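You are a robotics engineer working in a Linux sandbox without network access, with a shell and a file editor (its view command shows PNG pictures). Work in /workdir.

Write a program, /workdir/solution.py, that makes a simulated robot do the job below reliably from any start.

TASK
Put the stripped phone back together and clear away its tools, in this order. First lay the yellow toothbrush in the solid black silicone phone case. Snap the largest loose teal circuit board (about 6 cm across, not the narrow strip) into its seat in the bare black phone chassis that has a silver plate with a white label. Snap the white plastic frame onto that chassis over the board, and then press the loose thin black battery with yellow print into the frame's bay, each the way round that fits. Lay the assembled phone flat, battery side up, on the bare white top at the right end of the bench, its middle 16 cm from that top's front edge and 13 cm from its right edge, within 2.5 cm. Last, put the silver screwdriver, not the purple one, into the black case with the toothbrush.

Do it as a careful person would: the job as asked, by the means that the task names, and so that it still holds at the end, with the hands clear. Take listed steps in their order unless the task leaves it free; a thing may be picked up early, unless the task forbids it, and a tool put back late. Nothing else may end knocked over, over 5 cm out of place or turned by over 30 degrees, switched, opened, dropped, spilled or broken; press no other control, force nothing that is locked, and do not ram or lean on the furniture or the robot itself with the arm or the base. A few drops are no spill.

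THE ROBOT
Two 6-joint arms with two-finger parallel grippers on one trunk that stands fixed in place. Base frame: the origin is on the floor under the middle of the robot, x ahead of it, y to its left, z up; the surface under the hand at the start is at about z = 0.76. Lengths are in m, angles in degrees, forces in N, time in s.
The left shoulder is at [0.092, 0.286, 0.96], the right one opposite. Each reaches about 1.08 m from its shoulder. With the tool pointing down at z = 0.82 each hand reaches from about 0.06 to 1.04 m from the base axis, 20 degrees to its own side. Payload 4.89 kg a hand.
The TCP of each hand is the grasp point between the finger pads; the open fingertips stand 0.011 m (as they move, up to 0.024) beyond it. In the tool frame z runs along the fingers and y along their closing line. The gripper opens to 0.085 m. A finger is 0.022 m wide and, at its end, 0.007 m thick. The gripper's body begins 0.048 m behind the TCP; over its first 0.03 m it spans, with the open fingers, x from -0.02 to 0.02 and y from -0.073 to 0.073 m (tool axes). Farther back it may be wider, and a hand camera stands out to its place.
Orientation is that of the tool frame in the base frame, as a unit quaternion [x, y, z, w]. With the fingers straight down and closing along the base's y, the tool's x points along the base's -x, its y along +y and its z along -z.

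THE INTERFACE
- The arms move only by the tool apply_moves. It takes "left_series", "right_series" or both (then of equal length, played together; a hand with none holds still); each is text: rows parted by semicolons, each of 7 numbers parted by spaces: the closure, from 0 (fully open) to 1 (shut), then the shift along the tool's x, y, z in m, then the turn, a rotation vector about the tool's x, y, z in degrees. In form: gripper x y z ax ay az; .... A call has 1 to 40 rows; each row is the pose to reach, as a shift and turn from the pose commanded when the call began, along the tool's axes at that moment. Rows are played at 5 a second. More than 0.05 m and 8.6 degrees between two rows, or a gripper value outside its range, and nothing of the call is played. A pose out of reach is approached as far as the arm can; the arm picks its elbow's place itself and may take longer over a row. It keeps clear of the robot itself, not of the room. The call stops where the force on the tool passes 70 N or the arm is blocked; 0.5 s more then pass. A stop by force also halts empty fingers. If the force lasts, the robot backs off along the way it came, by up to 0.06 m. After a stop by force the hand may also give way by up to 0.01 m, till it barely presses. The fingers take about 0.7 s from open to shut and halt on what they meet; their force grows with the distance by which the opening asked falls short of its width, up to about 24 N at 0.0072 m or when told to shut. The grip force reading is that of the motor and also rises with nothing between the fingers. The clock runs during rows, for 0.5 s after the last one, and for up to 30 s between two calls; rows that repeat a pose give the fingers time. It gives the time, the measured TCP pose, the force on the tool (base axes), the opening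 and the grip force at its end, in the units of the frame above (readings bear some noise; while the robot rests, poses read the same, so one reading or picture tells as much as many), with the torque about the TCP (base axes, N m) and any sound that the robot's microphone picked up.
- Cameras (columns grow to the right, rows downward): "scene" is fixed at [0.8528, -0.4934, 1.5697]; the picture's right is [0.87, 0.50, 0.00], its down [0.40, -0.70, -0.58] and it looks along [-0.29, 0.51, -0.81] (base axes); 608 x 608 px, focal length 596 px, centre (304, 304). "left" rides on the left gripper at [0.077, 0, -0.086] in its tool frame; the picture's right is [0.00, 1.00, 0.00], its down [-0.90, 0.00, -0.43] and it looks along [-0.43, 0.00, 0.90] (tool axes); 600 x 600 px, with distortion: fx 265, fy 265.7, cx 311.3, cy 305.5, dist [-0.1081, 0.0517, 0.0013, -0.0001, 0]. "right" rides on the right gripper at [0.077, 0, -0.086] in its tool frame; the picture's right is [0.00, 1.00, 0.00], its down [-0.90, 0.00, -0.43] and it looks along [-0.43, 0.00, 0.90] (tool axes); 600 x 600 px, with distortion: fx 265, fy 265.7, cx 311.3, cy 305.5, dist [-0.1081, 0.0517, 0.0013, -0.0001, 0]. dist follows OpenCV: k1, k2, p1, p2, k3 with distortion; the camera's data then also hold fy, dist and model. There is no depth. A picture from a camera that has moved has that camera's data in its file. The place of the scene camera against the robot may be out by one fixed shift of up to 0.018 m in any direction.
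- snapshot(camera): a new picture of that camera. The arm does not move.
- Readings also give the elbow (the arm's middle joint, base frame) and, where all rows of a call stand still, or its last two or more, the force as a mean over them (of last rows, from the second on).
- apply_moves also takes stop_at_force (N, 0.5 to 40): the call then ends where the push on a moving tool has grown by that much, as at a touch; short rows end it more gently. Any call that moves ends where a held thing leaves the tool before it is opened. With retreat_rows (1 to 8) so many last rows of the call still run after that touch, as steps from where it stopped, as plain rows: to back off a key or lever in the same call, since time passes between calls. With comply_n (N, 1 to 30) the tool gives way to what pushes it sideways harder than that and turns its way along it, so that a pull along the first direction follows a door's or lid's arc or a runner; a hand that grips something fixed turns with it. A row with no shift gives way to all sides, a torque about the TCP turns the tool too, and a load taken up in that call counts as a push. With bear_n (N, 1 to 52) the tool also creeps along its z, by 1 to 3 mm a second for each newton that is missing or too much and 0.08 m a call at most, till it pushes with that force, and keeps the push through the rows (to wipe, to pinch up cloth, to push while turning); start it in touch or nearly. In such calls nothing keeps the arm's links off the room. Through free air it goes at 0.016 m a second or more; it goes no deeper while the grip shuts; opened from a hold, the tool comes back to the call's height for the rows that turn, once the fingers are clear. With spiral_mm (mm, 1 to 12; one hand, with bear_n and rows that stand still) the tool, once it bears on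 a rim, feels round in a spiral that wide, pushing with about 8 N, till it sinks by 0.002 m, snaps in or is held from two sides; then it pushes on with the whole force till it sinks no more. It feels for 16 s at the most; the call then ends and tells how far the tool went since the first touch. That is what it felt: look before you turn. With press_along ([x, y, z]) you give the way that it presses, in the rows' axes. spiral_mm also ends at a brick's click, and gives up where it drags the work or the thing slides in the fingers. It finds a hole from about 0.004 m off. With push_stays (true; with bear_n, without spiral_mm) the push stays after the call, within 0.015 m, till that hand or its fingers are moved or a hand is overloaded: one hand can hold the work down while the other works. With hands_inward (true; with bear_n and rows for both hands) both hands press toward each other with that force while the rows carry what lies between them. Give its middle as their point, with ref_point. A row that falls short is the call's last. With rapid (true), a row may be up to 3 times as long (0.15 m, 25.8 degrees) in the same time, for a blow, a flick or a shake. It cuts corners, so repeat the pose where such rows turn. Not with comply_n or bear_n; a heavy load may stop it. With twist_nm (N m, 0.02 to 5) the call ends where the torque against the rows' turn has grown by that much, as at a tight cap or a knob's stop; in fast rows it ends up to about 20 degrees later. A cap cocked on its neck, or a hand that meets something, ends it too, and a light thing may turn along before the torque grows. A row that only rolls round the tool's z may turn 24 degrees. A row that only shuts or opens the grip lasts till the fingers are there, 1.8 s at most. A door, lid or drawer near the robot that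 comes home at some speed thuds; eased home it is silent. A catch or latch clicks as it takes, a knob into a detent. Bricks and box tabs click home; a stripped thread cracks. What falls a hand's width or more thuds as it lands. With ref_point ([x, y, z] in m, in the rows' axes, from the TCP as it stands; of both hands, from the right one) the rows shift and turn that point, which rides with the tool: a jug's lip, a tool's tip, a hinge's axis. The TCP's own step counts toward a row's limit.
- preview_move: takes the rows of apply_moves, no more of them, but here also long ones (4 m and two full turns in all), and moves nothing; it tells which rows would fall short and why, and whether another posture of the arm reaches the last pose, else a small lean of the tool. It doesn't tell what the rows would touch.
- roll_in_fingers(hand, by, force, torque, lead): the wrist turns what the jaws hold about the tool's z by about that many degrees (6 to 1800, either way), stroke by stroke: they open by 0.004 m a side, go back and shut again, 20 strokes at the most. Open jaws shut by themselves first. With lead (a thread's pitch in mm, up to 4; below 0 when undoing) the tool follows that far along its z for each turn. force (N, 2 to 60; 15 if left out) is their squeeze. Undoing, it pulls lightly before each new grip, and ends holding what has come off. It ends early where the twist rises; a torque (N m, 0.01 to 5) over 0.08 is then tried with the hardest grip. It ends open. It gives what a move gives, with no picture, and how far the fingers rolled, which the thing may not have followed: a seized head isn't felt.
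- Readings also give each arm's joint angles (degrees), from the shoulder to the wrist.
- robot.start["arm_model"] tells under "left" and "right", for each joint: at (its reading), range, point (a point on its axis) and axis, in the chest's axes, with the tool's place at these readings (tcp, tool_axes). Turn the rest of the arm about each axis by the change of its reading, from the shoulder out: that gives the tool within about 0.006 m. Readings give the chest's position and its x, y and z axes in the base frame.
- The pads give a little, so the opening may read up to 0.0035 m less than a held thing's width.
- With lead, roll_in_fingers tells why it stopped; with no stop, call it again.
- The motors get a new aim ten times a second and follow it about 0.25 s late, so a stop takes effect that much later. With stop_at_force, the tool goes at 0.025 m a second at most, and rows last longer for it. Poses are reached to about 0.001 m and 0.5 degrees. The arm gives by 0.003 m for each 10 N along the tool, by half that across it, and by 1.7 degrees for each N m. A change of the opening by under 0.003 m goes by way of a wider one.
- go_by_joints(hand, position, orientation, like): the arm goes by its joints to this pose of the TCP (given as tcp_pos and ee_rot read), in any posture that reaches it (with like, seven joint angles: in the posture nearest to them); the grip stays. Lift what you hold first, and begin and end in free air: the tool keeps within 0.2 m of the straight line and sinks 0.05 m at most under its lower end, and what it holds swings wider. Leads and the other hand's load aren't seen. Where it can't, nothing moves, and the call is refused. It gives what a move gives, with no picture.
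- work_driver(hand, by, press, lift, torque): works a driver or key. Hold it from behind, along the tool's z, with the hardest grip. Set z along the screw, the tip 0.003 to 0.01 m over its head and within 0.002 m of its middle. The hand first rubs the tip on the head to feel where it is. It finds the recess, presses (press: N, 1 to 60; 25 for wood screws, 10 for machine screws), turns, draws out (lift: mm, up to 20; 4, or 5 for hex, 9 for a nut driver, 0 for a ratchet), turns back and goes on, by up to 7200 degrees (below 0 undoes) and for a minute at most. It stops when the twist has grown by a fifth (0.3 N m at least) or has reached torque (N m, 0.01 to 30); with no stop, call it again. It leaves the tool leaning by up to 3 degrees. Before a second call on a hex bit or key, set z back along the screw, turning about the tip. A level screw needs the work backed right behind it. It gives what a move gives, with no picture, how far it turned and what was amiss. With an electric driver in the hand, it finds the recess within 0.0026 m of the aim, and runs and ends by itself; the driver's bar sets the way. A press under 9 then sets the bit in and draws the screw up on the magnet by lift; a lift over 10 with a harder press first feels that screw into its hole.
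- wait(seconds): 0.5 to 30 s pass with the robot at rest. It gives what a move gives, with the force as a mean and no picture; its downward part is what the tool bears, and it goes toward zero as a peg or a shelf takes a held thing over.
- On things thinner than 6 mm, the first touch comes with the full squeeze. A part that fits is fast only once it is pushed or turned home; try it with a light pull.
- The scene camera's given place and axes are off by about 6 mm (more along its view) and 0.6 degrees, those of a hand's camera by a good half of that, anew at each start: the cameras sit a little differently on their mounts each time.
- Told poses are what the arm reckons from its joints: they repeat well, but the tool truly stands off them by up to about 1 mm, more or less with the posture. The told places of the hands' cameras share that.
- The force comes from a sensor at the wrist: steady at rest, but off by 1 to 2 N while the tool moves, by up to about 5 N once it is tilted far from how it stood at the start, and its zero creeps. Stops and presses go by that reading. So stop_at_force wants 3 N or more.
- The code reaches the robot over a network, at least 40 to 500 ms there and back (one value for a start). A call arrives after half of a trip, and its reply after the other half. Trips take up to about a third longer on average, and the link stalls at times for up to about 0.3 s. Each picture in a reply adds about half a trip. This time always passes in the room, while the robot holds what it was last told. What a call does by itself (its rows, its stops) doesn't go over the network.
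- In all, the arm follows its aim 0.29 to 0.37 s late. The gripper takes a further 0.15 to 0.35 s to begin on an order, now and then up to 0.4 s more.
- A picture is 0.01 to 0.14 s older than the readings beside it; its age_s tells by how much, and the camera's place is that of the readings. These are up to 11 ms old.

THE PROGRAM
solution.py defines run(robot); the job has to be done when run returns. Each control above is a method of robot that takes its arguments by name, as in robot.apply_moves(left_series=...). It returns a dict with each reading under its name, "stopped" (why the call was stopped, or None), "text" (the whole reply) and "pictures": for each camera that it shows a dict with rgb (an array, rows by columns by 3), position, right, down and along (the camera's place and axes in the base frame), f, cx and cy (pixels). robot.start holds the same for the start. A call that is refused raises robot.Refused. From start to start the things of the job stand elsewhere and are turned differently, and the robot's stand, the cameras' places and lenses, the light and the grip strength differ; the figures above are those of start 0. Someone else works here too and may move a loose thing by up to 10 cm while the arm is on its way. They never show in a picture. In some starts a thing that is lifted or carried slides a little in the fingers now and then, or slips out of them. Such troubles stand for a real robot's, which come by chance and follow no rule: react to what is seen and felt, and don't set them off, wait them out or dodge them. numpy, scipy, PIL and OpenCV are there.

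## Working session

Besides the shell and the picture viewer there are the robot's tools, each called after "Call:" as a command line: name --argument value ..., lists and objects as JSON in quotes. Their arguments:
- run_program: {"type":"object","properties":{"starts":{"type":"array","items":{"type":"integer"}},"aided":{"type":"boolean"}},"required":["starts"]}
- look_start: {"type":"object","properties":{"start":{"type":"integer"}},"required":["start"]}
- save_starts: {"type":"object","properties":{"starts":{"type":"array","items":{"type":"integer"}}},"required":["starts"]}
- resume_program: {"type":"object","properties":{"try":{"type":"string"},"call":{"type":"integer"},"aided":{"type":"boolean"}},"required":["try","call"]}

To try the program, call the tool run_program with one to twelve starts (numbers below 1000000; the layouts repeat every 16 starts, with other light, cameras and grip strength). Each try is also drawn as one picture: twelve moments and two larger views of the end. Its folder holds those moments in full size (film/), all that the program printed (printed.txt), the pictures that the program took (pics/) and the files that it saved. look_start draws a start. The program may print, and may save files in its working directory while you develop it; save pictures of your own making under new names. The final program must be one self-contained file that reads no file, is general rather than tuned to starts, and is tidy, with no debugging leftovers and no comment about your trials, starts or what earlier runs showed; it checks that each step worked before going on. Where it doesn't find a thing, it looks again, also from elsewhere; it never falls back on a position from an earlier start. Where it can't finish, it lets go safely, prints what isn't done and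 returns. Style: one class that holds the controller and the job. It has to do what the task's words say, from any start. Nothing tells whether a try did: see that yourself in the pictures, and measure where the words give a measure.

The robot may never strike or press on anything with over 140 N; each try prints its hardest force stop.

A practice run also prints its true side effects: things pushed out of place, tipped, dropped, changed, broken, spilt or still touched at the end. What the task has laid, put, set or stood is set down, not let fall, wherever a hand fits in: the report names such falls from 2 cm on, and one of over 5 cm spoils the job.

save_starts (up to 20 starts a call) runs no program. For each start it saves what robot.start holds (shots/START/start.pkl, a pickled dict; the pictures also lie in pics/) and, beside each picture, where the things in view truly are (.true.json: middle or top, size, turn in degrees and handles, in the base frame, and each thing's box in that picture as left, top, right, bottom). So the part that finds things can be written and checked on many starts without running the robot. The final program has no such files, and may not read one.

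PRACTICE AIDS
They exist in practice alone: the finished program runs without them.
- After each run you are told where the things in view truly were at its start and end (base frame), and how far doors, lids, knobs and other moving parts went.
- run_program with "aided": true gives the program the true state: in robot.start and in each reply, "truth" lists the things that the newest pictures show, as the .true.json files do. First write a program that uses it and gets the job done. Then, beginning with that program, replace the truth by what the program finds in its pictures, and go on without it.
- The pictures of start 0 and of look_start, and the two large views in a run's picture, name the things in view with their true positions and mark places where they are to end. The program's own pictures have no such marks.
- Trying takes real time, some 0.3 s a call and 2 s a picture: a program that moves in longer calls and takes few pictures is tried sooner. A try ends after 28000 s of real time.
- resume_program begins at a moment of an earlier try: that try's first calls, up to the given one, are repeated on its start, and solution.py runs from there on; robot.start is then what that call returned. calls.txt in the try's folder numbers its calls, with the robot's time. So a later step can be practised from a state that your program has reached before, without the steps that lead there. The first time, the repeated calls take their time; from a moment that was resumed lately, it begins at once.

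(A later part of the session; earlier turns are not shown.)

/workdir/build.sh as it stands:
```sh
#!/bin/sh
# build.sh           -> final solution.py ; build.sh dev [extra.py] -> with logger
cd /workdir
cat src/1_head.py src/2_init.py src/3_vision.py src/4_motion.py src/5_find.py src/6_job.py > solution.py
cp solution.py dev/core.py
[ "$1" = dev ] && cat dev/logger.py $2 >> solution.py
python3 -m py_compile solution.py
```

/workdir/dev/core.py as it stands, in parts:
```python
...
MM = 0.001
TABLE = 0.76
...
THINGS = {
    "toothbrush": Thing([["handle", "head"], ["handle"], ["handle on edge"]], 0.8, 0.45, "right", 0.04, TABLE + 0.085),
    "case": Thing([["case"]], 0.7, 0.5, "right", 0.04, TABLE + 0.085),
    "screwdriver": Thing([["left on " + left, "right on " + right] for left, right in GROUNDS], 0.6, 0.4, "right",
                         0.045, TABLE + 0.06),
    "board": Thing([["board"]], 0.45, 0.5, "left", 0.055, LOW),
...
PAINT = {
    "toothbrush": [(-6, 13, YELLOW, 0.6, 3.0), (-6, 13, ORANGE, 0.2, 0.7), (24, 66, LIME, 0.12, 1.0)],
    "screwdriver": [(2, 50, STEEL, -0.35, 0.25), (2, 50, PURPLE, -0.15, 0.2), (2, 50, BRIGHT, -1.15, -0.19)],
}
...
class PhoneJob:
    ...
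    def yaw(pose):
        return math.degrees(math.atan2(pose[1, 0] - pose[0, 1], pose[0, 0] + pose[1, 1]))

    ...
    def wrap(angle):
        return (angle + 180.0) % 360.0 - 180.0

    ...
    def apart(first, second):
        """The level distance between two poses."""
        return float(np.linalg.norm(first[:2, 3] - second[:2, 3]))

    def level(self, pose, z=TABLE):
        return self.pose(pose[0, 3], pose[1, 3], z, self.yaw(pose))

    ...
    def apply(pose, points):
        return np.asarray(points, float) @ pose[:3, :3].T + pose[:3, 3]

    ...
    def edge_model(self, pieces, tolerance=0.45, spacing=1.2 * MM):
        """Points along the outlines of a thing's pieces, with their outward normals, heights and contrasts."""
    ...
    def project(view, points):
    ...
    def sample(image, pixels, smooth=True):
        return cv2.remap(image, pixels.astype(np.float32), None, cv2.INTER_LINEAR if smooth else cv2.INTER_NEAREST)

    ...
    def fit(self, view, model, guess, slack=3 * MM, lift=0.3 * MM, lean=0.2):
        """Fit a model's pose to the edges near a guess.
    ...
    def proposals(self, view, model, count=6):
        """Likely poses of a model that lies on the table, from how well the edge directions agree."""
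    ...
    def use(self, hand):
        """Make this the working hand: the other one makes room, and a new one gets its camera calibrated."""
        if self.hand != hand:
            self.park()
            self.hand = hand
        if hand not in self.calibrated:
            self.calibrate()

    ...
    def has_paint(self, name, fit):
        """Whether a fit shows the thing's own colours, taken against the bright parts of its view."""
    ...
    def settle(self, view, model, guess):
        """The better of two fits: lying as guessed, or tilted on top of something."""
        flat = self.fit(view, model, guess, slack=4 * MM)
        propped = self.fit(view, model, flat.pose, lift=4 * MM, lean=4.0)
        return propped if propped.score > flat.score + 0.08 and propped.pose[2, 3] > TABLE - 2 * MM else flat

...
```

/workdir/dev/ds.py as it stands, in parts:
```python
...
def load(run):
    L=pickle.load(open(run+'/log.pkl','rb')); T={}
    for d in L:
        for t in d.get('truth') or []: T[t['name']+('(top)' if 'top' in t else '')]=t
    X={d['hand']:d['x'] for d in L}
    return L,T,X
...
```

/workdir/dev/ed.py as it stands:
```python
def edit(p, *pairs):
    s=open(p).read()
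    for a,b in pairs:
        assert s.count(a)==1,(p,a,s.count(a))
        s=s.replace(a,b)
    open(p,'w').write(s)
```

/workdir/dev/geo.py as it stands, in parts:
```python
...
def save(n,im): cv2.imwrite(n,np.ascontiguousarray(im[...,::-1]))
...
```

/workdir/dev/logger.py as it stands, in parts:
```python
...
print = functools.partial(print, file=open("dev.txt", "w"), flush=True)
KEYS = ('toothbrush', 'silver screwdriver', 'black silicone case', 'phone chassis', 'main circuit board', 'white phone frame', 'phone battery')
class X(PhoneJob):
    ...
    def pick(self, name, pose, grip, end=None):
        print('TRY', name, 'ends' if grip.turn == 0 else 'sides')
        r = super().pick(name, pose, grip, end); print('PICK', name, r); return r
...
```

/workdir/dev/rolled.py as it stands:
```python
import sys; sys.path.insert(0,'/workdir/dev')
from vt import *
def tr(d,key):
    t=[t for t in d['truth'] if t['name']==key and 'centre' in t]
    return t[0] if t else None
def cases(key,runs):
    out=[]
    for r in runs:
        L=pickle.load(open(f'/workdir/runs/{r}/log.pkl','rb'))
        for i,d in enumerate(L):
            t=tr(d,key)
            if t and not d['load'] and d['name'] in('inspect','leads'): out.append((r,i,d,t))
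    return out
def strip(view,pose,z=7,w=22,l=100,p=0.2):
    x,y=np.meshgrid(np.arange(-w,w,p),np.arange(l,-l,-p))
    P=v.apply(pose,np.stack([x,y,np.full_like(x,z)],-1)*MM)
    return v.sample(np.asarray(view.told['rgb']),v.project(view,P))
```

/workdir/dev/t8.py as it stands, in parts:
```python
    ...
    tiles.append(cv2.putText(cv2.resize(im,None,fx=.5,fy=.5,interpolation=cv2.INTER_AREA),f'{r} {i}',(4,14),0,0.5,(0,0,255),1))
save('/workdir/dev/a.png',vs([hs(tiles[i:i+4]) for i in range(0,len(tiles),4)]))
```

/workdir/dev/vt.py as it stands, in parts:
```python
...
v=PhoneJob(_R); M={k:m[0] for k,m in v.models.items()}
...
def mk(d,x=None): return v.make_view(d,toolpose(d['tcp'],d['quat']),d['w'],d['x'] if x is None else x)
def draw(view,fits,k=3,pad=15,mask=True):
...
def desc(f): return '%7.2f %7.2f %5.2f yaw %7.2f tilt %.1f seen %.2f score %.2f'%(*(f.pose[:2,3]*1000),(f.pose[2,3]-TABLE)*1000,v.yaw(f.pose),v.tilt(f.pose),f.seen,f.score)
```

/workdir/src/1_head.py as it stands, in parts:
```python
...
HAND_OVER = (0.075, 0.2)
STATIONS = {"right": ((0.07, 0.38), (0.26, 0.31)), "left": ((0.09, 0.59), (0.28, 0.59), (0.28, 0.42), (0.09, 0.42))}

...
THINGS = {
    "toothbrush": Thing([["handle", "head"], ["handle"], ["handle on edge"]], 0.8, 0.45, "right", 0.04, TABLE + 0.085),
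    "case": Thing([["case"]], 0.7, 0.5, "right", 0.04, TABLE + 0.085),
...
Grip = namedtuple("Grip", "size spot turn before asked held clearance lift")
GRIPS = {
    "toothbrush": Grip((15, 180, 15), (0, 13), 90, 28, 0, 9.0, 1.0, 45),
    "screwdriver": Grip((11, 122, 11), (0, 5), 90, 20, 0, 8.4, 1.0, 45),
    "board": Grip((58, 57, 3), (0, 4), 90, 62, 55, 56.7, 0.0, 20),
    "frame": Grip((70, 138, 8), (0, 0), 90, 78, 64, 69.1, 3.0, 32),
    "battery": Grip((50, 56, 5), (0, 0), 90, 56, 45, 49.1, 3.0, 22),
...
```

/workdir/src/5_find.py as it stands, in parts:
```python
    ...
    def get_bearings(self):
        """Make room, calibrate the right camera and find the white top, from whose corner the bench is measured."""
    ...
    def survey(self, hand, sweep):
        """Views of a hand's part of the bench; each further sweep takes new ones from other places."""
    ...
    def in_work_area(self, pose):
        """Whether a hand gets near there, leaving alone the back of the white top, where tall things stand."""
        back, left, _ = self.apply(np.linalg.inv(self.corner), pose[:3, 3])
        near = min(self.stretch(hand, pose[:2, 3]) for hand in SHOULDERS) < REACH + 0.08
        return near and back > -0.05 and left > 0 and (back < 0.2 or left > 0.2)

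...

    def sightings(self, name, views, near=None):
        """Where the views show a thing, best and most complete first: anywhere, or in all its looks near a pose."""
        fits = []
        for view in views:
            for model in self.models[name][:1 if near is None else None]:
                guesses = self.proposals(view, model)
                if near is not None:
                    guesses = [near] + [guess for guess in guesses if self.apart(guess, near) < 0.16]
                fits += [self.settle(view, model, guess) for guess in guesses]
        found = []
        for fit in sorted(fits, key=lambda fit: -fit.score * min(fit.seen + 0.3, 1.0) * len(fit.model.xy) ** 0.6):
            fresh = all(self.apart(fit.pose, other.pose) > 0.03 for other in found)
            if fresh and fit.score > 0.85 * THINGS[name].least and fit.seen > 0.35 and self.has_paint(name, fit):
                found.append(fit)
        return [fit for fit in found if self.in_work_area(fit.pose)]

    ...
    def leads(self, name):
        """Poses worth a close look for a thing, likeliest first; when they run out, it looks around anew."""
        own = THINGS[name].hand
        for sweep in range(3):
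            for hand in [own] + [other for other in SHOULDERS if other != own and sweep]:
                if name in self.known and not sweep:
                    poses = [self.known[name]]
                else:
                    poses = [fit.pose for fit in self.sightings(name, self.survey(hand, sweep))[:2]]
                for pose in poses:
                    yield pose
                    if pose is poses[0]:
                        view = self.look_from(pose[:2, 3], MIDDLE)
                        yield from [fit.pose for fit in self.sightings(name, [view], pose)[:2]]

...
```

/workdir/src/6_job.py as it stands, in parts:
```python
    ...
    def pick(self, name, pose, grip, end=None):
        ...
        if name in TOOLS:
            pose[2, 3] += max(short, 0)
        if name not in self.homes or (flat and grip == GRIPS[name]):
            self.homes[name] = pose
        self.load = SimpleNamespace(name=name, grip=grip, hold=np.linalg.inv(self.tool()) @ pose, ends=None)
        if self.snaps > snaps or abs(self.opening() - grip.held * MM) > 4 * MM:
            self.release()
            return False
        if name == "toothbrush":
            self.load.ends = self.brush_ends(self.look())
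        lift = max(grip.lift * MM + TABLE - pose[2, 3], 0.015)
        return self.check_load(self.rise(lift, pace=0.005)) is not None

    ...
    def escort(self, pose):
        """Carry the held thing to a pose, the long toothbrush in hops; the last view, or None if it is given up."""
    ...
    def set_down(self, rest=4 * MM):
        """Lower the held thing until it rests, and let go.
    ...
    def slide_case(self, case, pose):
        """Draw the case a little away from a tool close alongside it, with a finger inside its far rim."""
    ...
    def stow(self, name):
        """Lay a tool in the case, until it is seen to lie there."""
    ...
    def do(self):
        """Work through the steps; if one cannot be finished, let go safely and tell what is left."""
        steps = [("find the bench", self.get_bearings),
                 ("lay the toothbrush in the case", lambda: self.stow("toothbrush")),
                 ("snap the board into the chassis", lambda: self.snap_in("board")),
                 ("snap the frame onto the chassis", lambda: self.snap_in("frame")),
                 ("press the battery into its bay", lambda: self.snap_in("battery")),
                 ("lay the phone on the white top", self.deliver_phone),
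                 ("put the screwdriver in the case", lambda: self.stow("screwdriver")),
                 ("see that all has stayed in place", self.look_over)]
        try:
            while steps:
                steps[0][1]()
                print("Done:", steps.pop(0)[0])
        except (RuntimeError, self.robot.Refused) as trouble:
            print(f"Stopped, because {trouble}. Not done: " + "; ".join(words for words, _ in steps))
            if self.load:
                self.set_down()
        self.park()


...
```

```bash
cd /workdir/dev && cat > t9.py <<'EOF'
from rolled import *
v.in_work_area=lambda p:True
def paints(f):
    out=[]
    for start,end,weights,least,most in PAINT['toothbrush']:
        white = np.percentile(f.view.rgb[f.view.free > 0][::7].mean(1), 90) + 12.0
        pixels = v.project(f.view, v.apply(f.pose, np.linspace((0, start, 8), (0, end, 8), 25) * MM))[None]
        out.append(np.median(np.log((v.sample(f.view.rgb, pixels)[0] + 12.0) / white) @ weights))
    return np.round(out,2)
L=pickle.load(open('/workdir/runs/019_start7/log.pkl','rb')); tiles=[]
for i in (6,9,10,11,12,19,22,33):
    d=L[i]; t=tr(d,'toothbrush'); view=mk(d)
    if not t: print(i,'not in view'); continue
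    pose=v.pose(*t['centre'][:2],TABLE,t['yaw']-90)
    f=v.settle(view,M['toothbrush'],pose)
    P=v.proposals(view,M['toothbrush'])
    print(i,d['hand'],desc(f),paints(f),v.has_paint('toothbrush',f),'proposal ranks',[k for k,p in enumerate(P) if v.apart(p,pose)<0.012 and abs(v.wrap(v.yaw(p)-v.yaw(pose)))<10])
    im=draw(view,[f],k=1,pad=None,mask=False)[0:500,90:510]
    tiles.append(cv2.putText(np.ascontiguousarray(im),f'{i}',(4,14),0,0.5,(0,0,255),1))
save('/workdir/dev/a.png',vs([hs(tiles[i:i+4]) for i in range(0,len(tiles),4)]))
EOF
python3 t9.py
```

```text
6 right  633.13  189.28 -0.01 yaw   77.23 tilt 0.0 seen 1.00 score 0.34 [0.96 0.31 0.52] True proposal ranks [0, 1]
9 right  553.82  222.26  0.01 yaw   75.35 tilt 0.0 seen 0.38 score 0.79 [0. 0. 0.] False proposal ranks []
10 right  552.48  221.95 -0.01 yaw   75.36 tilt 0.0 seen 0.83 score 0.48 [0.77 0.22 0.36] True proposal ranks [0, 1, 3]
11 right  549.14  223.81  0.01 yaw   74.75 tilt 0.0 seen 0.55 score 0.73 [ 0.75  0.25 -0.  ] False proposal ranks [2]
12 right  553.58  221.86 -0.01 yaw   75.16 tilt 0.0 seen 0.84 score 0.52 [0.8  0.27 0.47] True proposal ranks [0, 1, 4]
19 left  556.56  218.15 -0.00 yaw   78.08 tilt 0.0 seen 0.09 score 0.31 [0. 0. 0.] False proposal ranks []
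22 left  557.36  219.30  0.01 yaw   74.70 tilt 0.0 seen 0.54 score 0.73 [0.84 0.3  0.  ] False proposal ranks []
33 right  553.92  222.04  0.00 yaw   75.04 tilt 0.0 seen 0.88 score 0.52 [0.84 0.28 0.47] True proposal ranks [0, 1, 2, 3]
```

View /workdir/dev/a.png

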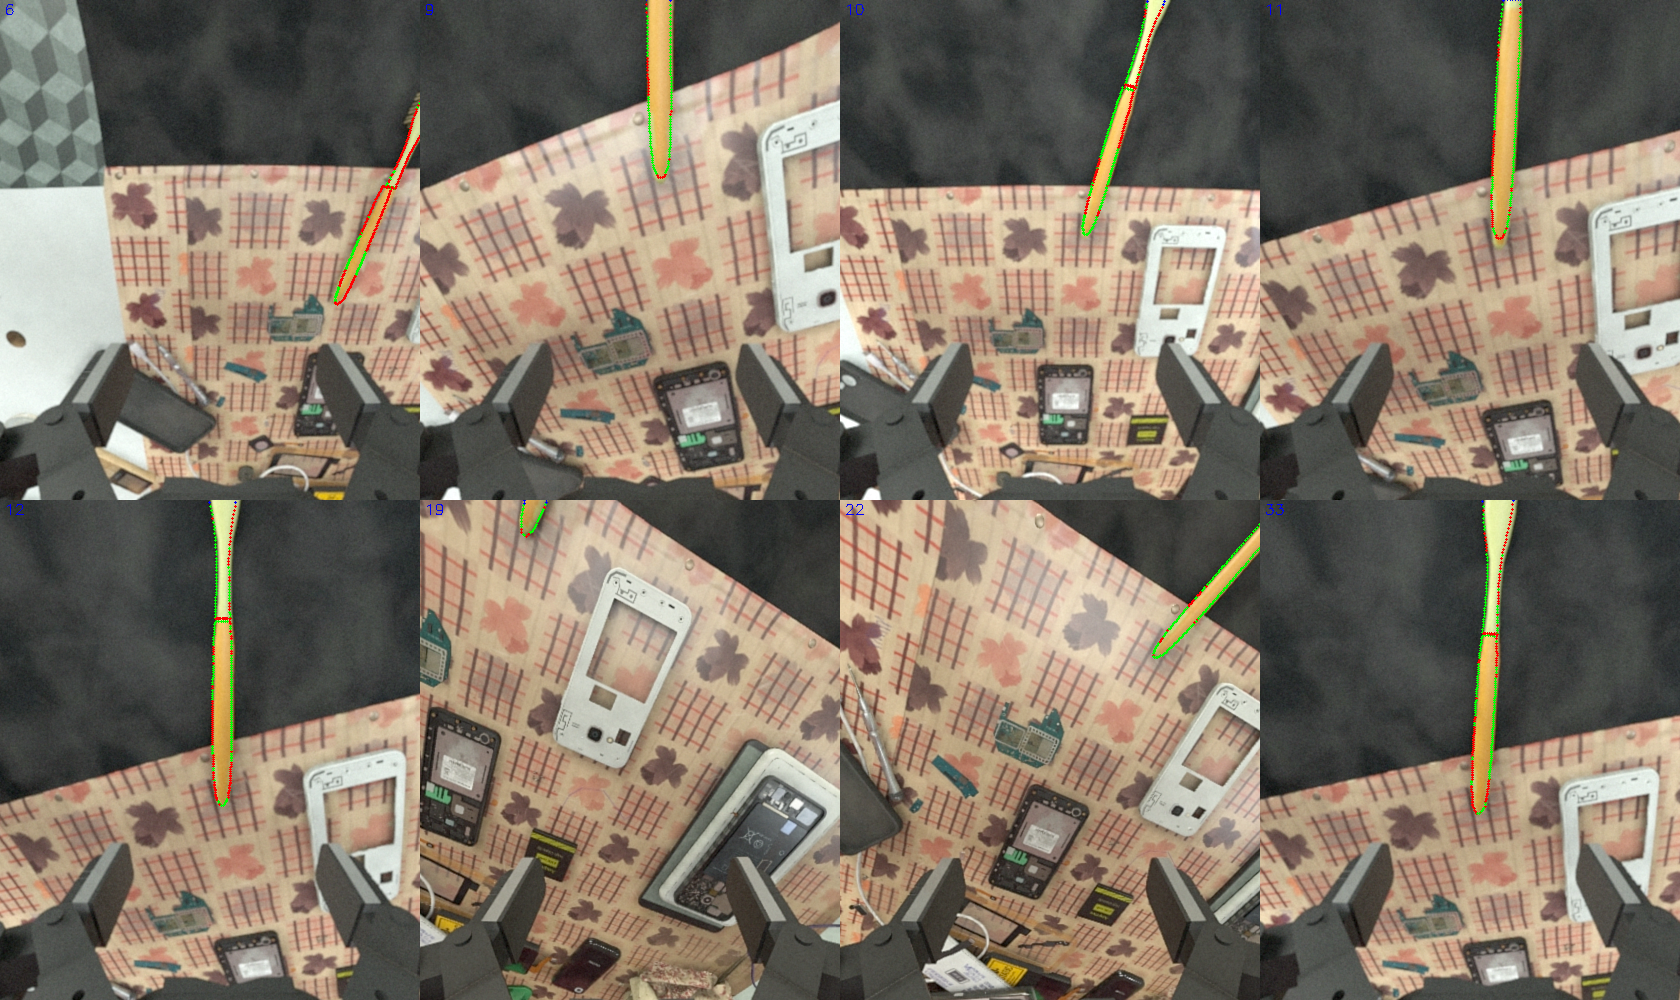

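```bash
cd /workdir && python3 - <<'EOF'
import sys; sys.path.insert(0,'dev')
from ed import edit
edit('src/5_find.py',('back > -0.05','back > -0.2'))
EOF
./build.sh && cd dev && cat > t10.py <<'EOF'
from rolled import *
import glob,core
name,key,off={'b':('toothbrush','toothbrush',-90),'s':('screwdriver','silver screwdriver',90)}[sys.argv[1]]
tol=float(sys.argv[2]) if len(sys.argv)>2 else THINGS[name].tolerance
v.models[name]=[v.edge_model(l,tol) for l in THINGS[name].looks]
seen=set()
for f in sorted(glob.glob('/workdir/runs/01[4-9]_start*/log.pkl'),reverse=True):
    s=f.split('start')[1].split('/')[0]
    if s in seen: continue
    seen.add(s); L=pickle.load(open(f,'rb'))
    S=[d for d in L if d['name']=='survey' and d['hand']=='right'][:2]
    t=[tr(d,key) for d in S if tr(d,key)]
    c=[tr(d,'black silicone case') for d in S if tr(d,'black silicone case')][0]['centre']
    v.corner=v.pose(c[0]-0.241,c[1]-0.285,TABLE,0)
    if not t: print(s,'unseen'); continue
    t=t[0]; views=[mk(d) for d in S]; out=[]
    for allm in (0,1):
        keep=v.models[name]; F=[]
        if allm:
            for m in keep:
                v.models[name]=[m]; F+=v.sightings(name,views)
            v.models[name]=keep
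            F.sort(key=lambda fit: -fit.score * min(fit.seen + 0.3, 1.0) * len(fit.model.xy) ** 0.6)
            G=[]
            for g in F:
                if all(v.apart(g.pose,o.pose)>0.03 for o in G): G.append(g)
            F=G
        else: F=v.sightings(name,views)
        out.append(' '.join(('*' if np.linalg.norm(g.pose[:2,3]-t['centre'][:2])<0.02 else '~' if np.linalg.norm(g.pose[:2,3]-t['centre'][:2])<0.07 else '')+'%.2f'%g.score for g in F[:6]))
    print(s,' || '.join(out),flush=True)
EOF
(python3 t10.py s > /tmp/a.txt & python3 t10.py b > /tmp/b.txt; python3 t10.py b 1.05 > /tmp/c.txt; wait; paste /tmp/b.txt /tmp/c.txt | column -t -s$'\t'; cat /tmp/a.txt)
```

```text
9 *0.72 || *0.72 0.56 ~0.47 0.43 0.42 ~0.42
7 *0.63 ~0.49 || *0.63 ~0.49 ~0.44 0.43 0.36 0.35
4 *0.60 ~0.47 || *0.60 0.48 ~0.47 ~0.47 0.34
3 *0.67 ~0.37 || *0.67 ~0.50 ~0.37
2 *0.58 || *0.58
15 *0.69 ~0.42 || *0.69 0.56 ~0.50 0.37
11 *0.57 ~0.40 0.40 || *0.57 ~0.46 0.45 ~0.40 0.40 0.36
0 *0.68 ~0.43 || *0.68 ~0.49 ~0.43 0.35
8 *0.63 || *0.63 0.55 ~0.49
6 *0.57 ~0.43 || 0.64 *0.57 0.57 0.47 ~0.43
5 *0.61 ~0.40 || 0.65 0.64 *0.61 0.59 ~0.45 ~0.42
1 *0.64 0.36 || *0.64 ~0.54 0.54 0.36
14 *0.67 || *0.67 ~0.46 0.40 ~0.35
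13 *0.65 ~0.48 || *0.65 ~0.48 ~0.44 0.42 0.35
12 *0.64 ~0.39 || *0.64 0.51 ~0.45 ~0.43 0.41 ~0.39
10 *0.55 ~0.44 || *0.55 0.47 ~0.46 ~0.44 0.36bash: column: command not found
```

```bash
paste /tmp/b.txt /tmp/c.txt | cut -c1-170
```

```text
9 *0.88 ~0.56 || *0.88 ~0.56	9 *0.88 ~0.61 || *0.88 ~0.61
7 ~0.42 *0.40 || *0.65 ~0.62	7 *0.48 ~0.43 || *0.48 ~0.62
4 *0.66 || *0.66 ~0.54	4 *0.60 || *0.85 ~0.61
3 *0.60 || *0.60	3 *0.67 || *0.67
2 *0.56 || *0.56 ~0.40	2 *0.69 || *0.69 ~0.45
15 ~0.47 *0.44 || *0.77 ~0.47	15 ~0.47 *0.44 || *0.77 ~0.47
11 *0.59 || *0.59	11 *0.62 || *0.62
0 *0.62 || *0.62	0 *0.66 ~0.47 || *0.66 ~0.47
8 ~0.45 || ~0.81	8 ~0.47 || ~0.84
6 *0.76 || *0.76 ~0.44	6 *0.76 || *0.76 ~0.53
5 *0.76 || *0.76	5 *0.79 || *0.79
1  || 	1  || 
14 *0.64 || *0.64	14 *0.66 || *0.66
13 *0.48 ~0.44 || *0.69 ~0.44	13 *0.49 ~0.47 || *0.70 ~0.47
12 *0.55 || *0.55	12 *0.61 || *0.61
10 *0.54 || *0.54 ~0.44	10 *0.54 || *0.54 ~0.44
```

```bash
cd /workdir && python3 - <<'EOF'
import sys; sys.path.insert(0,'dev')
from ed import edit
edit('src/1_head.py',('''["handle on edge"]], 0.8, 0.45, "right", 0.04, TABLE + 0.085),''','''["handle on edge"]], 1.0, 0.45, "right", 0.04, TABLE + 0.085),'''))
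edit('src/5_find.py',
('''    def sightings(self, name, views, near=None):
        """Where the views show a thing, best and most complete first: anywhere, or in all its looks near a pose."""
''','''    def sightings(self, name, views, near=None, looks=None):
        """Where the views show a thing in its first few looks (or all), maybe near a pose; the best fit first."""
'''),
('for model in self.models[name][:1 if near is None else None]:','for model in self.models[name][:looks]:'),
('''                    poses = [fit.pose for fit in self.sightings(name, self.survey(hand, sweep))[:2]]
''','''                    fits = self.sightings(name, self.survey(hand, sweep), looks=None if sweep else 1)
                    poses = [fit.pose for fit in fits[:3 if sweep else 2]]
'''))
edit('dev/logger.py',('''    def sightings(self, name, views, near=None):
        r = super().sightings(name, views, near);''','''    def sightings(self, name, views, near=None, looks=None):
        r = super().sightings(name, views, near, looks);'''))
EOF
cat > dev/x_moved.py <<'EOF'


def main(job):
    """Things are really shifted with the robot; the job is then given their old places."""
    rng = np.random.default_rng(int(job.robot.start['pictures']['left']['rgb'].sum()) % 100000 + 7)
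    job.get_bearings(); job.survey('right', 0)
    old = {}
    GRIPS['chassis'] = Grip((64, 132, 6), (0, -10), 90, 76, 57, 63.5, 1.0, 25)
    def shift(name, dx, dy):
        for _ in range(3):
            f = job.locate(name); old.setdefault(name, f.pose.copy()); o = old[name]
            to = job.pose(o[0, 3] + dx, o[1, 3] + dy, TABLE, job.yaw(o) + rng.uniform(-20, 20))
            if job.pick(name, job.level(f.pose), GRIPS[name], to) and job.escort(to) is not None:
                job.set_down(); print('DROP shifted', name, np.round(to[:2, 3], 3)); return
    case = job.locate('case'); old['case'] = case.pose.copy()
    shift('screwdriver', *[(-0.045, -0.085), (-0.095, 0.0), (-0.075, -0.06)][rng.integers(3)])
    for _ in range(rng.integers(2, 5)):
        job.slide_case(case, job.pose(*job.apply(case.pose, (0.06, 0, 0)), 0)); case = job.locate('case')
    job.stow('toothbrush') if False else None
    job.use('left'); job.survey('left', 0)
    shift('frame', -0.09, rng.uniform(0, 0.04))
    shift('battery', -0.09, rng.uniform(0, 0.03))
    shift('board', -0.02, -0.06)
    shift('chassis', -0.095, 0.0)
    job.known, job.homes = {}, {}
    late = {name for name in old if rng.random() < 0.6}
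    print('DROP late', late)
    real = job.locate
    def locate(name, hand=None):
        f = real(name, hand)
        if name in late:
            late.discard(name); f.pose = job.known[name] = old[name]; print('DROP stale', name)
        return f
    job.locate = locate
    job.get_bearings = lambda: None
    job.do()
EOF
./build.sh dev dev/x_moved.py; awk 'length>120{print FILENAME": "FNR": "length}' src/*; python3 - <<'EOF'
import json,glob
for s in range(16):
    S={}
    for j in glob.glob(f'/workdir/shots/{s}/pics/*.true.json'):
        J=json.load(open(j)); J=J if isinstance(J,list) else [x for x in J.values() if isinstance(x,list)][0]
        for t in J:
            if 'centre' in t: S[t['name']]=(t['centre'][:2],t['yaw'])
    c=S['black silicone case'][0]; o=(c[0]-0.241,c[1]-0.285)
    print(s,'corner %.3f %.3f'%o,*['%s %.3f %.3f %d'%(k[-7:],S[k][0][0]-o[0],S[k][0][1]-o[1],S[k][1]) for k in('toothbrush','phone chassis') if k in S])
EOF
```

```text
Traceback (most recent call last):
  File "<stdin>", line 7, in <module>
KeyError: 'yaw'
```

```bash
cd /workdir && python3 - <<'EOF'
import json,glob
for s in range(16):
    S={}
    for j in glob.glob(f'/workdir/shots/{s}/pics/*.true.json'):
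        J=json.load(open(j)); J=J if isinstance(J,list) else [x for x in J.values() if isinstance(x,list)][0]
        for t in J:
            if 'centre' in t and 'yaw' in t: S[t['name']]=(t['centre'][:2],t['yaw'])
    if 'black silicone case' not in S: print(s,'?'); continue
    c=S['black silicone case'][0]; o=(c[0]-0.241,c[1]-0.285)
    print(s,'corner %.3f %.3f'%o,*['%s %.3f %.3f %d'%(k[-7:],S[k][0][0]-o[0],S[k][0][1]-o[1],S[k][1]) for k in('toothbrush','phone chassis') if k in S])
EOF
```

```text
0 corner 0.516 -0.321 thbrush 0.061 0.431 57 chassis 0.247 0.481 -91
1 corner 0.516 -0.371 thbrush -0.050 0.440 30 chassis 0.234 0.536 -91
2 corner 0.566 -0.371 thbrush -0.045 0.418 -135 chassis 0.231 0.520 -91
3 ?
4 corner 0.566 -0.371 thbrush -0.010 0.316 -17 chassis 0.247 0.481 -91
5 ?
6 ?
7 ?
8 corner 0.616 -0.371 thbrush -0.023 0.400 -133 chassis 0.247 0.481 -91
9 ?
10 corner 0.615 -0.421 thbrush -0.037 0.542 -109 chassis 0.163 0.525 -91
11 ?
12 ?
13 ?
14 ?
15 corner 0.565 -0.421 thbrush -0.025 0.529 14 chassis 0.248 0.481 -91
```

```bash
cd /workdir && sed -i 's/"right": ((0.07, 0.38), (0.26, 0.31))/"right": ((0.04, 0.42), (0.26, 0.31))/' src/1_head.py && sed -i "/if False else None/d" dev/x_moved.py && ./build.sh dev dev/x_moved.py && grep -n STATIONS src/1_head.py
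```

```text
32:STATIONS = {"right": ((0.04, 0.42), (0.26, 0.31)), "left": ((0.09, 0.59), (0.28, 0.59), (0.28, 0.42), (0.09, 0.42))}
```

Call:
run_program --starts '[1,2,8,10]' --aided true

```text
start 1: the program ran to its end; ended at 855 s after 407 calls; force stops 0; side effects: none; picture: runs/020_start1/film.png
truly, at the start (base frame, m): toothbrush middle [0.466, 0.069, 0.768], turned 30.0 degrees; black silicone case top [0.757, -0.086, 0.764], turned 140.0 degrees; phone chassis middle [0.75, 0.165, 0.763], turned -91.0 degrees; white side top top [0.66, -0.235, 0.76], turned -90.0 degrees; silver screwdriver middle [0.697, -0.044, 0.765], turned -63.0 degrees; spray button middle [0.809, -0.247, 0.963], slid to -0.0 (shut 0.0, open 0.005); large phone battery middle [0.682, 0.421, 0.783], turned -94.0 degrees; white spray head middle [0.809, -0.247, 0.857], turned -90.0 degrees; opened smartphone middle [0.693, 0.418, 0.782], turned -94.0 degrees; white tablet middle [0.69, 0.425, 0.773], turned -95.0 degrees; black tablet middle [0.703, 0.415, 0.764], turned -93.0 degrees; clear spray bottle middle [0.809, -0.247, 0.85], turned -90.0 degrees; small charging plug middle [0.677, -0.084, 0.763], turned 123.0 degrees; white phone frame middle [0.6, 0.24, 0.764], turned -90.0 degrees; phone battery middle [0.79, 0.24, 0.762], turned -90.0 degrees; black silicone case middle [0.757, -0.086, 0.768], turned 140.0 degrees
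truly, at the end (base frame, m): toothbrush middle [0.77, -0.139, 0.775], turned 44.0 degrees; black silicone case top [0.778, -0.114, 0.764], turned 133.0 degrees; phone chassis middle [0.667, -0.238, 0.763], turned -90.0 degrees; white side top top [0.66, -0.235, 0.76], turned -90.0 degrees; silver screwdriver middle [0.755, -0.116, 0.768], turned 126.0 degrees; large phone battery middle [0.682, 0.421, 0.783], turned -94.0 degrees; white tablet middle [0.69, 0.425, 0.773], turned -95.0 degrees; opened smartphone middle [0.693, 0.418, 0.782], turned -94.0 degrees; steel screw tray middle [0.575, 0.67, 0.766], turned -86.0 degrees; black tablet middle [0.703, 0.415, 0.764], turned -93.0 degrees; purple screwdriver middle [0.445, 0.776, 0.765], turned -86.0 degrees; purple screwdriver swivel cap middle [0.497, 0.783, 0.767], turned to 0.1 degrees (shut 0.0, open 360.0); phone battery middle [0.645, -0.236, 0.766], turned -90.0 degrees; white phone frame middle [0.667, -0.238, 0.765], turned -90.0 degrees
truly, parts that move: spray button slides from 0 (shut) to 5 (open) mm: -0 at the start, -0 to -0 on the way, -0 at the end; silver screwdriver swivel cap turns from 0 (shut) to 360 (open) degrees: -0 at the start, -180.3 to -0 on the way, -180.3 at the end; phone star key slides from 0 (shut) to 1 (open) mm: -0 at the start, -0 to -0 on the way, -0 at the end; phone seven key slides from 0 (shut) to 1 (open) mm: -0 at the start, -0 to -0 on the way, -0 at the end; phone four key slides from 0 (shut) to 1 (open) mm: -0 at the start, -0 to -0 on the way, -0 at the end; phone one key slides from 0 (shut) to 1 (open) mm: -0 at the start, -0 to -0 on the way, -0 at the end; home key flex turns from 0 (shut) to 80 (open) degrees: 0 at the start, 0 to 0 on the way, 0 at the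 end; side power key slides from 0 (shut) to 0 (open) mm: -0 at the start, -0 to -0 on the way, -0 at the end
The battery was lost.
The board was lost.
The board was lost.

start 2: the program ran to its end; ended at 739 s after 357 calls; force stops 0; side effects: none; picture: runs/020_start2/film.png
truly, at the start (base frame, m): toothbrush middle [0.521, 0.047, 0.768], turned -135.0 degrees; black silicone case top [0.807, -0.086, 0.764], turned 140.0 degrees; phone chassis middle [0.797, 0.149, 0.763], turned -91.0 degrees; white side top top [0.71, -0.235, 0.76], turned -90.0 degrees; silver screwdriver middle [0.747, -0.044, 0.765], turned -63.0 degrees; large phone battery middle [0.732, 0.421, 0.783], turned -94.0 degrees; small charging plug middle [0.727, -0.084, 0.763], turned 123.0 degrees; opened smartphone middle [0.743, 0.418, 0.782], turned -94.0 degrees; white tablet middle [0.74, 0.425, 0.773], turned -95.0 degrees; black tablet middle [0.753, 0.415, 0.764], turned -93.0 degrees; spray button middle [0.859, -0.247, 0.963], slid to -0.0 (shut 0.0, open 0.005); white phone frame middle [0.65, 0.24, 0.764], turned -90.0 degrees; white spray head middle [0.859, -0.247, 0.857], turned -90.0 degrees; black silicone case middle [0.807, -0.086, 0.768], turned 140.0 degrees; main circuit board middle [0.691, 0.081, 0.761], turned -91.0 degrees; charging port board middle [0.759, 0.033, 0.761], turned -112.0 degrees
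truly, at the end (base frame, m): toothbrush middle [0.861, -0.102, 0.776], turned -130.0 degrees; black silicone case top [0.835, -0.109, 0.764], turned 141.0 degrees; phone chassis middle [0.718, -0.239, 0.763], turned -90.0 degrees; silver screwdriver middle [0.815, -0.114, 0.768], turned -45.0 degrees; large phone battery middle [0.732, 0.421, 0.783], turned -94.0 degrees; white tablet middle [0.74, 0.425, 0.773], turned -95.0 degrees; opened smartphone middle [0.743, 0.418, 0.782], turned -94.0 degrees; black tablet middle [0.753, 0.415, 0.764], turned -93.0 degrees
truly, parts that move: spray button slides from 0 (shut) to 5 (open) mm: -0 at the start, -0 to -0 on the way, -0 at the end; silver screwdriver swivel cap turns from 0 (shut) to 360 (open) degrees: -0 at the start, -2.4 to 1.9 on the way, -2.4 at the end; phone star key slides from 0 (shut) to 1 (open) mm: -0 at the start, -0 to -0 on the way, -0 at the end; phone seven key slides from 0 (shut) to 1 (open) mm: -0 at the start, -0 to -0 on the way, -0 at the end; phone four key slides from 0 (shut) to 1 (open) mm: -0 at the start, -0 to -0 on the way, -0 at the end; phone one key slides from 0 (shut) to 1 (open) mm: -0 at the start, -0 to -0 on the way, -0 at the end; side power key slides from 0 (shut) to 0 (open) mm: -0 at the start, -0 to -0 on the way, -0 at the end; home key flex turns from 0 (shut) to 80 (open) degrees: 0 at the start, 0 to 0 on the way, 0 at the end

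start 8: the program ran to its end; ended at 1872 s after 722 calls; force stops 0; side effects: none; picture: runs/020_start8/film.png
truly, at the start (base frame, m): toothbrush middle [0.593, 0.029, 0.768], turned -133.0 degrees; black silicone case top [0.857, -0.086, 0.764], turned 140.0 degrees; phone chassis middle [0.863, 0.11, 0.763], turned -91.0 degrees; white side top top [0.76, -0.235, 0.76], turned -90.0 degrees; silver screwdriver middle [0.797, -0.044, 0.765], turned -63.0 degrees; spray button middle [0.909, -0.247, 0.963], slid to -0.0 (shut 0.0, open 0.005); white spray head middle [0.909, -0.247, 0.857], turned -90.0 degrees; clear spray bottle middle [0.909, -0.247, 0.85], turned -90.0 degrees; white phone frame middle [0.7, 0.24, 0.764], turned -90.0 degrees; large phone battery middle [0.782, 0.421, 0.783], turned -94.0 degrees; opened smartphone middle [0.793, 0.418, 0.782], turned -94.0 degrees; white tablet middle [0.79, 0.425, 0.773], turned -95.0 degrees; small charging plug middle [0.777, -0.084, 0.763], turned 123.0 degrees; black tablet middle [0.803, 0.415, 0.764], turned -93.0 degrees; black silicone case middle [0.857, -0.086, 0.768], turned 140.0 degrees; phone star key middle [0.946, -0.176, 0.772], slid to -0.0 (shut 0.0, open 0.001)
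truly, at the end (base frame, m): toothbrush middle [0.916, -0.102, 0.777], turned -137.0 degrees; black silicone case top [0.89, -0.108, 0.764], turned 133.0 degrees; phone chassis middle [0.768, -0.242, 0.763], turned -91.0 degrees; silver screwdriver middle [0.777, -0.13, 0.769], turned 102.0 degrees; large phone battery middle [0.782, 0.421, 0.783], turned -94.0 degrees; white tablet middle [0.79, 0.425, 0.773], turned -95.0 degrees; opened smartphone middle [0.793, 0.418, 0.782], turned -94.0 degrees; black tablet middle [0.803, 0.415, 0.764], turned -93.0 degrees
truly, parts that move: spray button slides from 0 (shut) to 5 (open) mm: -0 at the start, -0 to -0 on the way, -0 at the end; phone star key slides from 0 (shut) to 1 (open) mm: -0 at the start, -0 to -0 on the way, -0 at the end; phone zero key slides from 0 (shut) to 1 (open) mm: -0 at the start, -0 to -0 on the way, -0 at the end; phone seven key slides from 0 (shut) to 1 (open) mm: -0 at the start, -0 to -0 on the way, -0 at the end; phone one key slides from 0 (shut) to 1 (open) mm: -0 at the start, -0 to -0 on the way, -0 at the end; silver screwdriver swivel cap turns from 0 (shut) to 360 (open) degrees: -0 at the start, -0 to 91.5 on the way, 91.5 at the end; phone call key slides from 0 (shut) to 1 (open) mm: -0 at the start, -0 to -0 on the way, -0 at the end; side power key slides from 0 (shut) to 0 (open) mm: -0 at the start, -0 to -0 on the way, -0 at the end
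The board was lost.
Stopped, because the screwdriver is not in the case. Not done: put the screwdriver in the case; see that all has stayed in place

start 10: the program ran to its end; ended at 901 s after 430 calls; force stops 0; side effects: black case was pushed out of place; picture: runs/020_start10/film.png
truly, at the start (base frame, m): toothbrush middle [0.578, 0.121, 0.768], turned -109.0 degrees; black silicone case top [0.857, -0.136, 0.764], turned 140.0 degrees; phone chassis middle [0.778, 0.104, 0.763], turned -91.0 degrees; white side top top [0.76, -0.285, 0.76], turned -90.0 degrees; silver screwdriver middle [0.797, -0.094, 0.765], turned -63.0 degrees; spray button middle [0.909, -0.297, 0.963], slid to -0.0 (shut 0.0, open 0.005); white spray head middle [0.909, -0.297, 0.857], turned -90.0 degrees; clear spray bottle middle [0.909, -0.297, 0.85], turned -90.0 degrees; small charging plug middle [0.777, -0.134, 0.763], turned 123.0 degrees; white phone frame middle [0.7, 0.19, 0.764], turned -90.0 degrees; black silicone case middle [0.856, -0.136, 0.768], turned 140.0 degrees; large phone battery middle [0.782, 0.371, 0.783], turned -94.0 degrees; opened smartphone middle [0.793, 0.368, 0.782], turned -94.0 degrees; white tablet middle [0.79, 0.375, 0.773], turned -95.0 degrees; silver screwdriver swivel cap middle [0.847, -0.063, 0.766], turned to -0.0 degrees (shut 0.0, open 360.0); black tablet middle [0.803, 0.365, 0.764], turned -93.0 degrees
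truly, at the end (base frame, m): toothbrush middle [0.91, -0.159, 0.777], turned -119.0 degrees; black silicone case top [0.898, -0.178, 0.764], turned 143.0 degrees; phone chassis middle [0.684, 0.1, 0.763], turned -82.0 degrees; white side top top [0.76, -0.285, 0.76], turned -90.0 degrees; silver screwdriver middle [0.701, -0.094, 0.765], turned -71.0 degrees; large phone battery middle [0.782, 0.371, 0.783], turned -94.0 degrees; white tablet middle [0.79, 0.375, 0.773], turned -95.0 degrees; opened smartphone middle [0.793, 0.368, 0.782], turned -94.0 degrees; black tablet middle [0.803, 0.365, 0.764], turned -93.0 degrees
truly, parts that move: spray button slides from 0 (shut) to 5 (open) mm: -0 at the start, -0 to -0 on the way, -0 at the end; silver screwdriver swivel cap turns from 0 (shut) to 360 (open) degrees: -0 at the start, -0.3 to -0 on the way, -0 at the end; phone star key slides from 0 (shut) to 1 (open) mm: -0 at the start, -0 to -0 on the way, -0 at the end; phone seven key slides from 0 (shut) to 1 (open) mm: -0 at the start, -0 to 0.1 on the way, -0 at the end; phone zero key slides from 0 (shut) to 1 (open) mm: -0 at the start, -0 to -0 on the way, -0 at the end; home key flex turns from 0 (shut) to 80 (open) degrees: 0 at the start, 0 to 0 on the way, 0 at the end; side power key slides from 0 (shut) to 0 (open) mm: -0 at the start, -0 to -0 on the way, -0 at the end; home key flex turns from 0 (shut) to 80 (open) degrees: 0 at the start, 0 to 0 on the way, 0 at the end
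The board was lost.
The frame was lost.
The frame was lost.
The frame was lost.
Stopped, because the frame did not snap in. Not done: snap the frame onto the chassis; press the battery into its bay; lay the phone on the white top; put the screwdriver in the case; see that all has stayed in place
```

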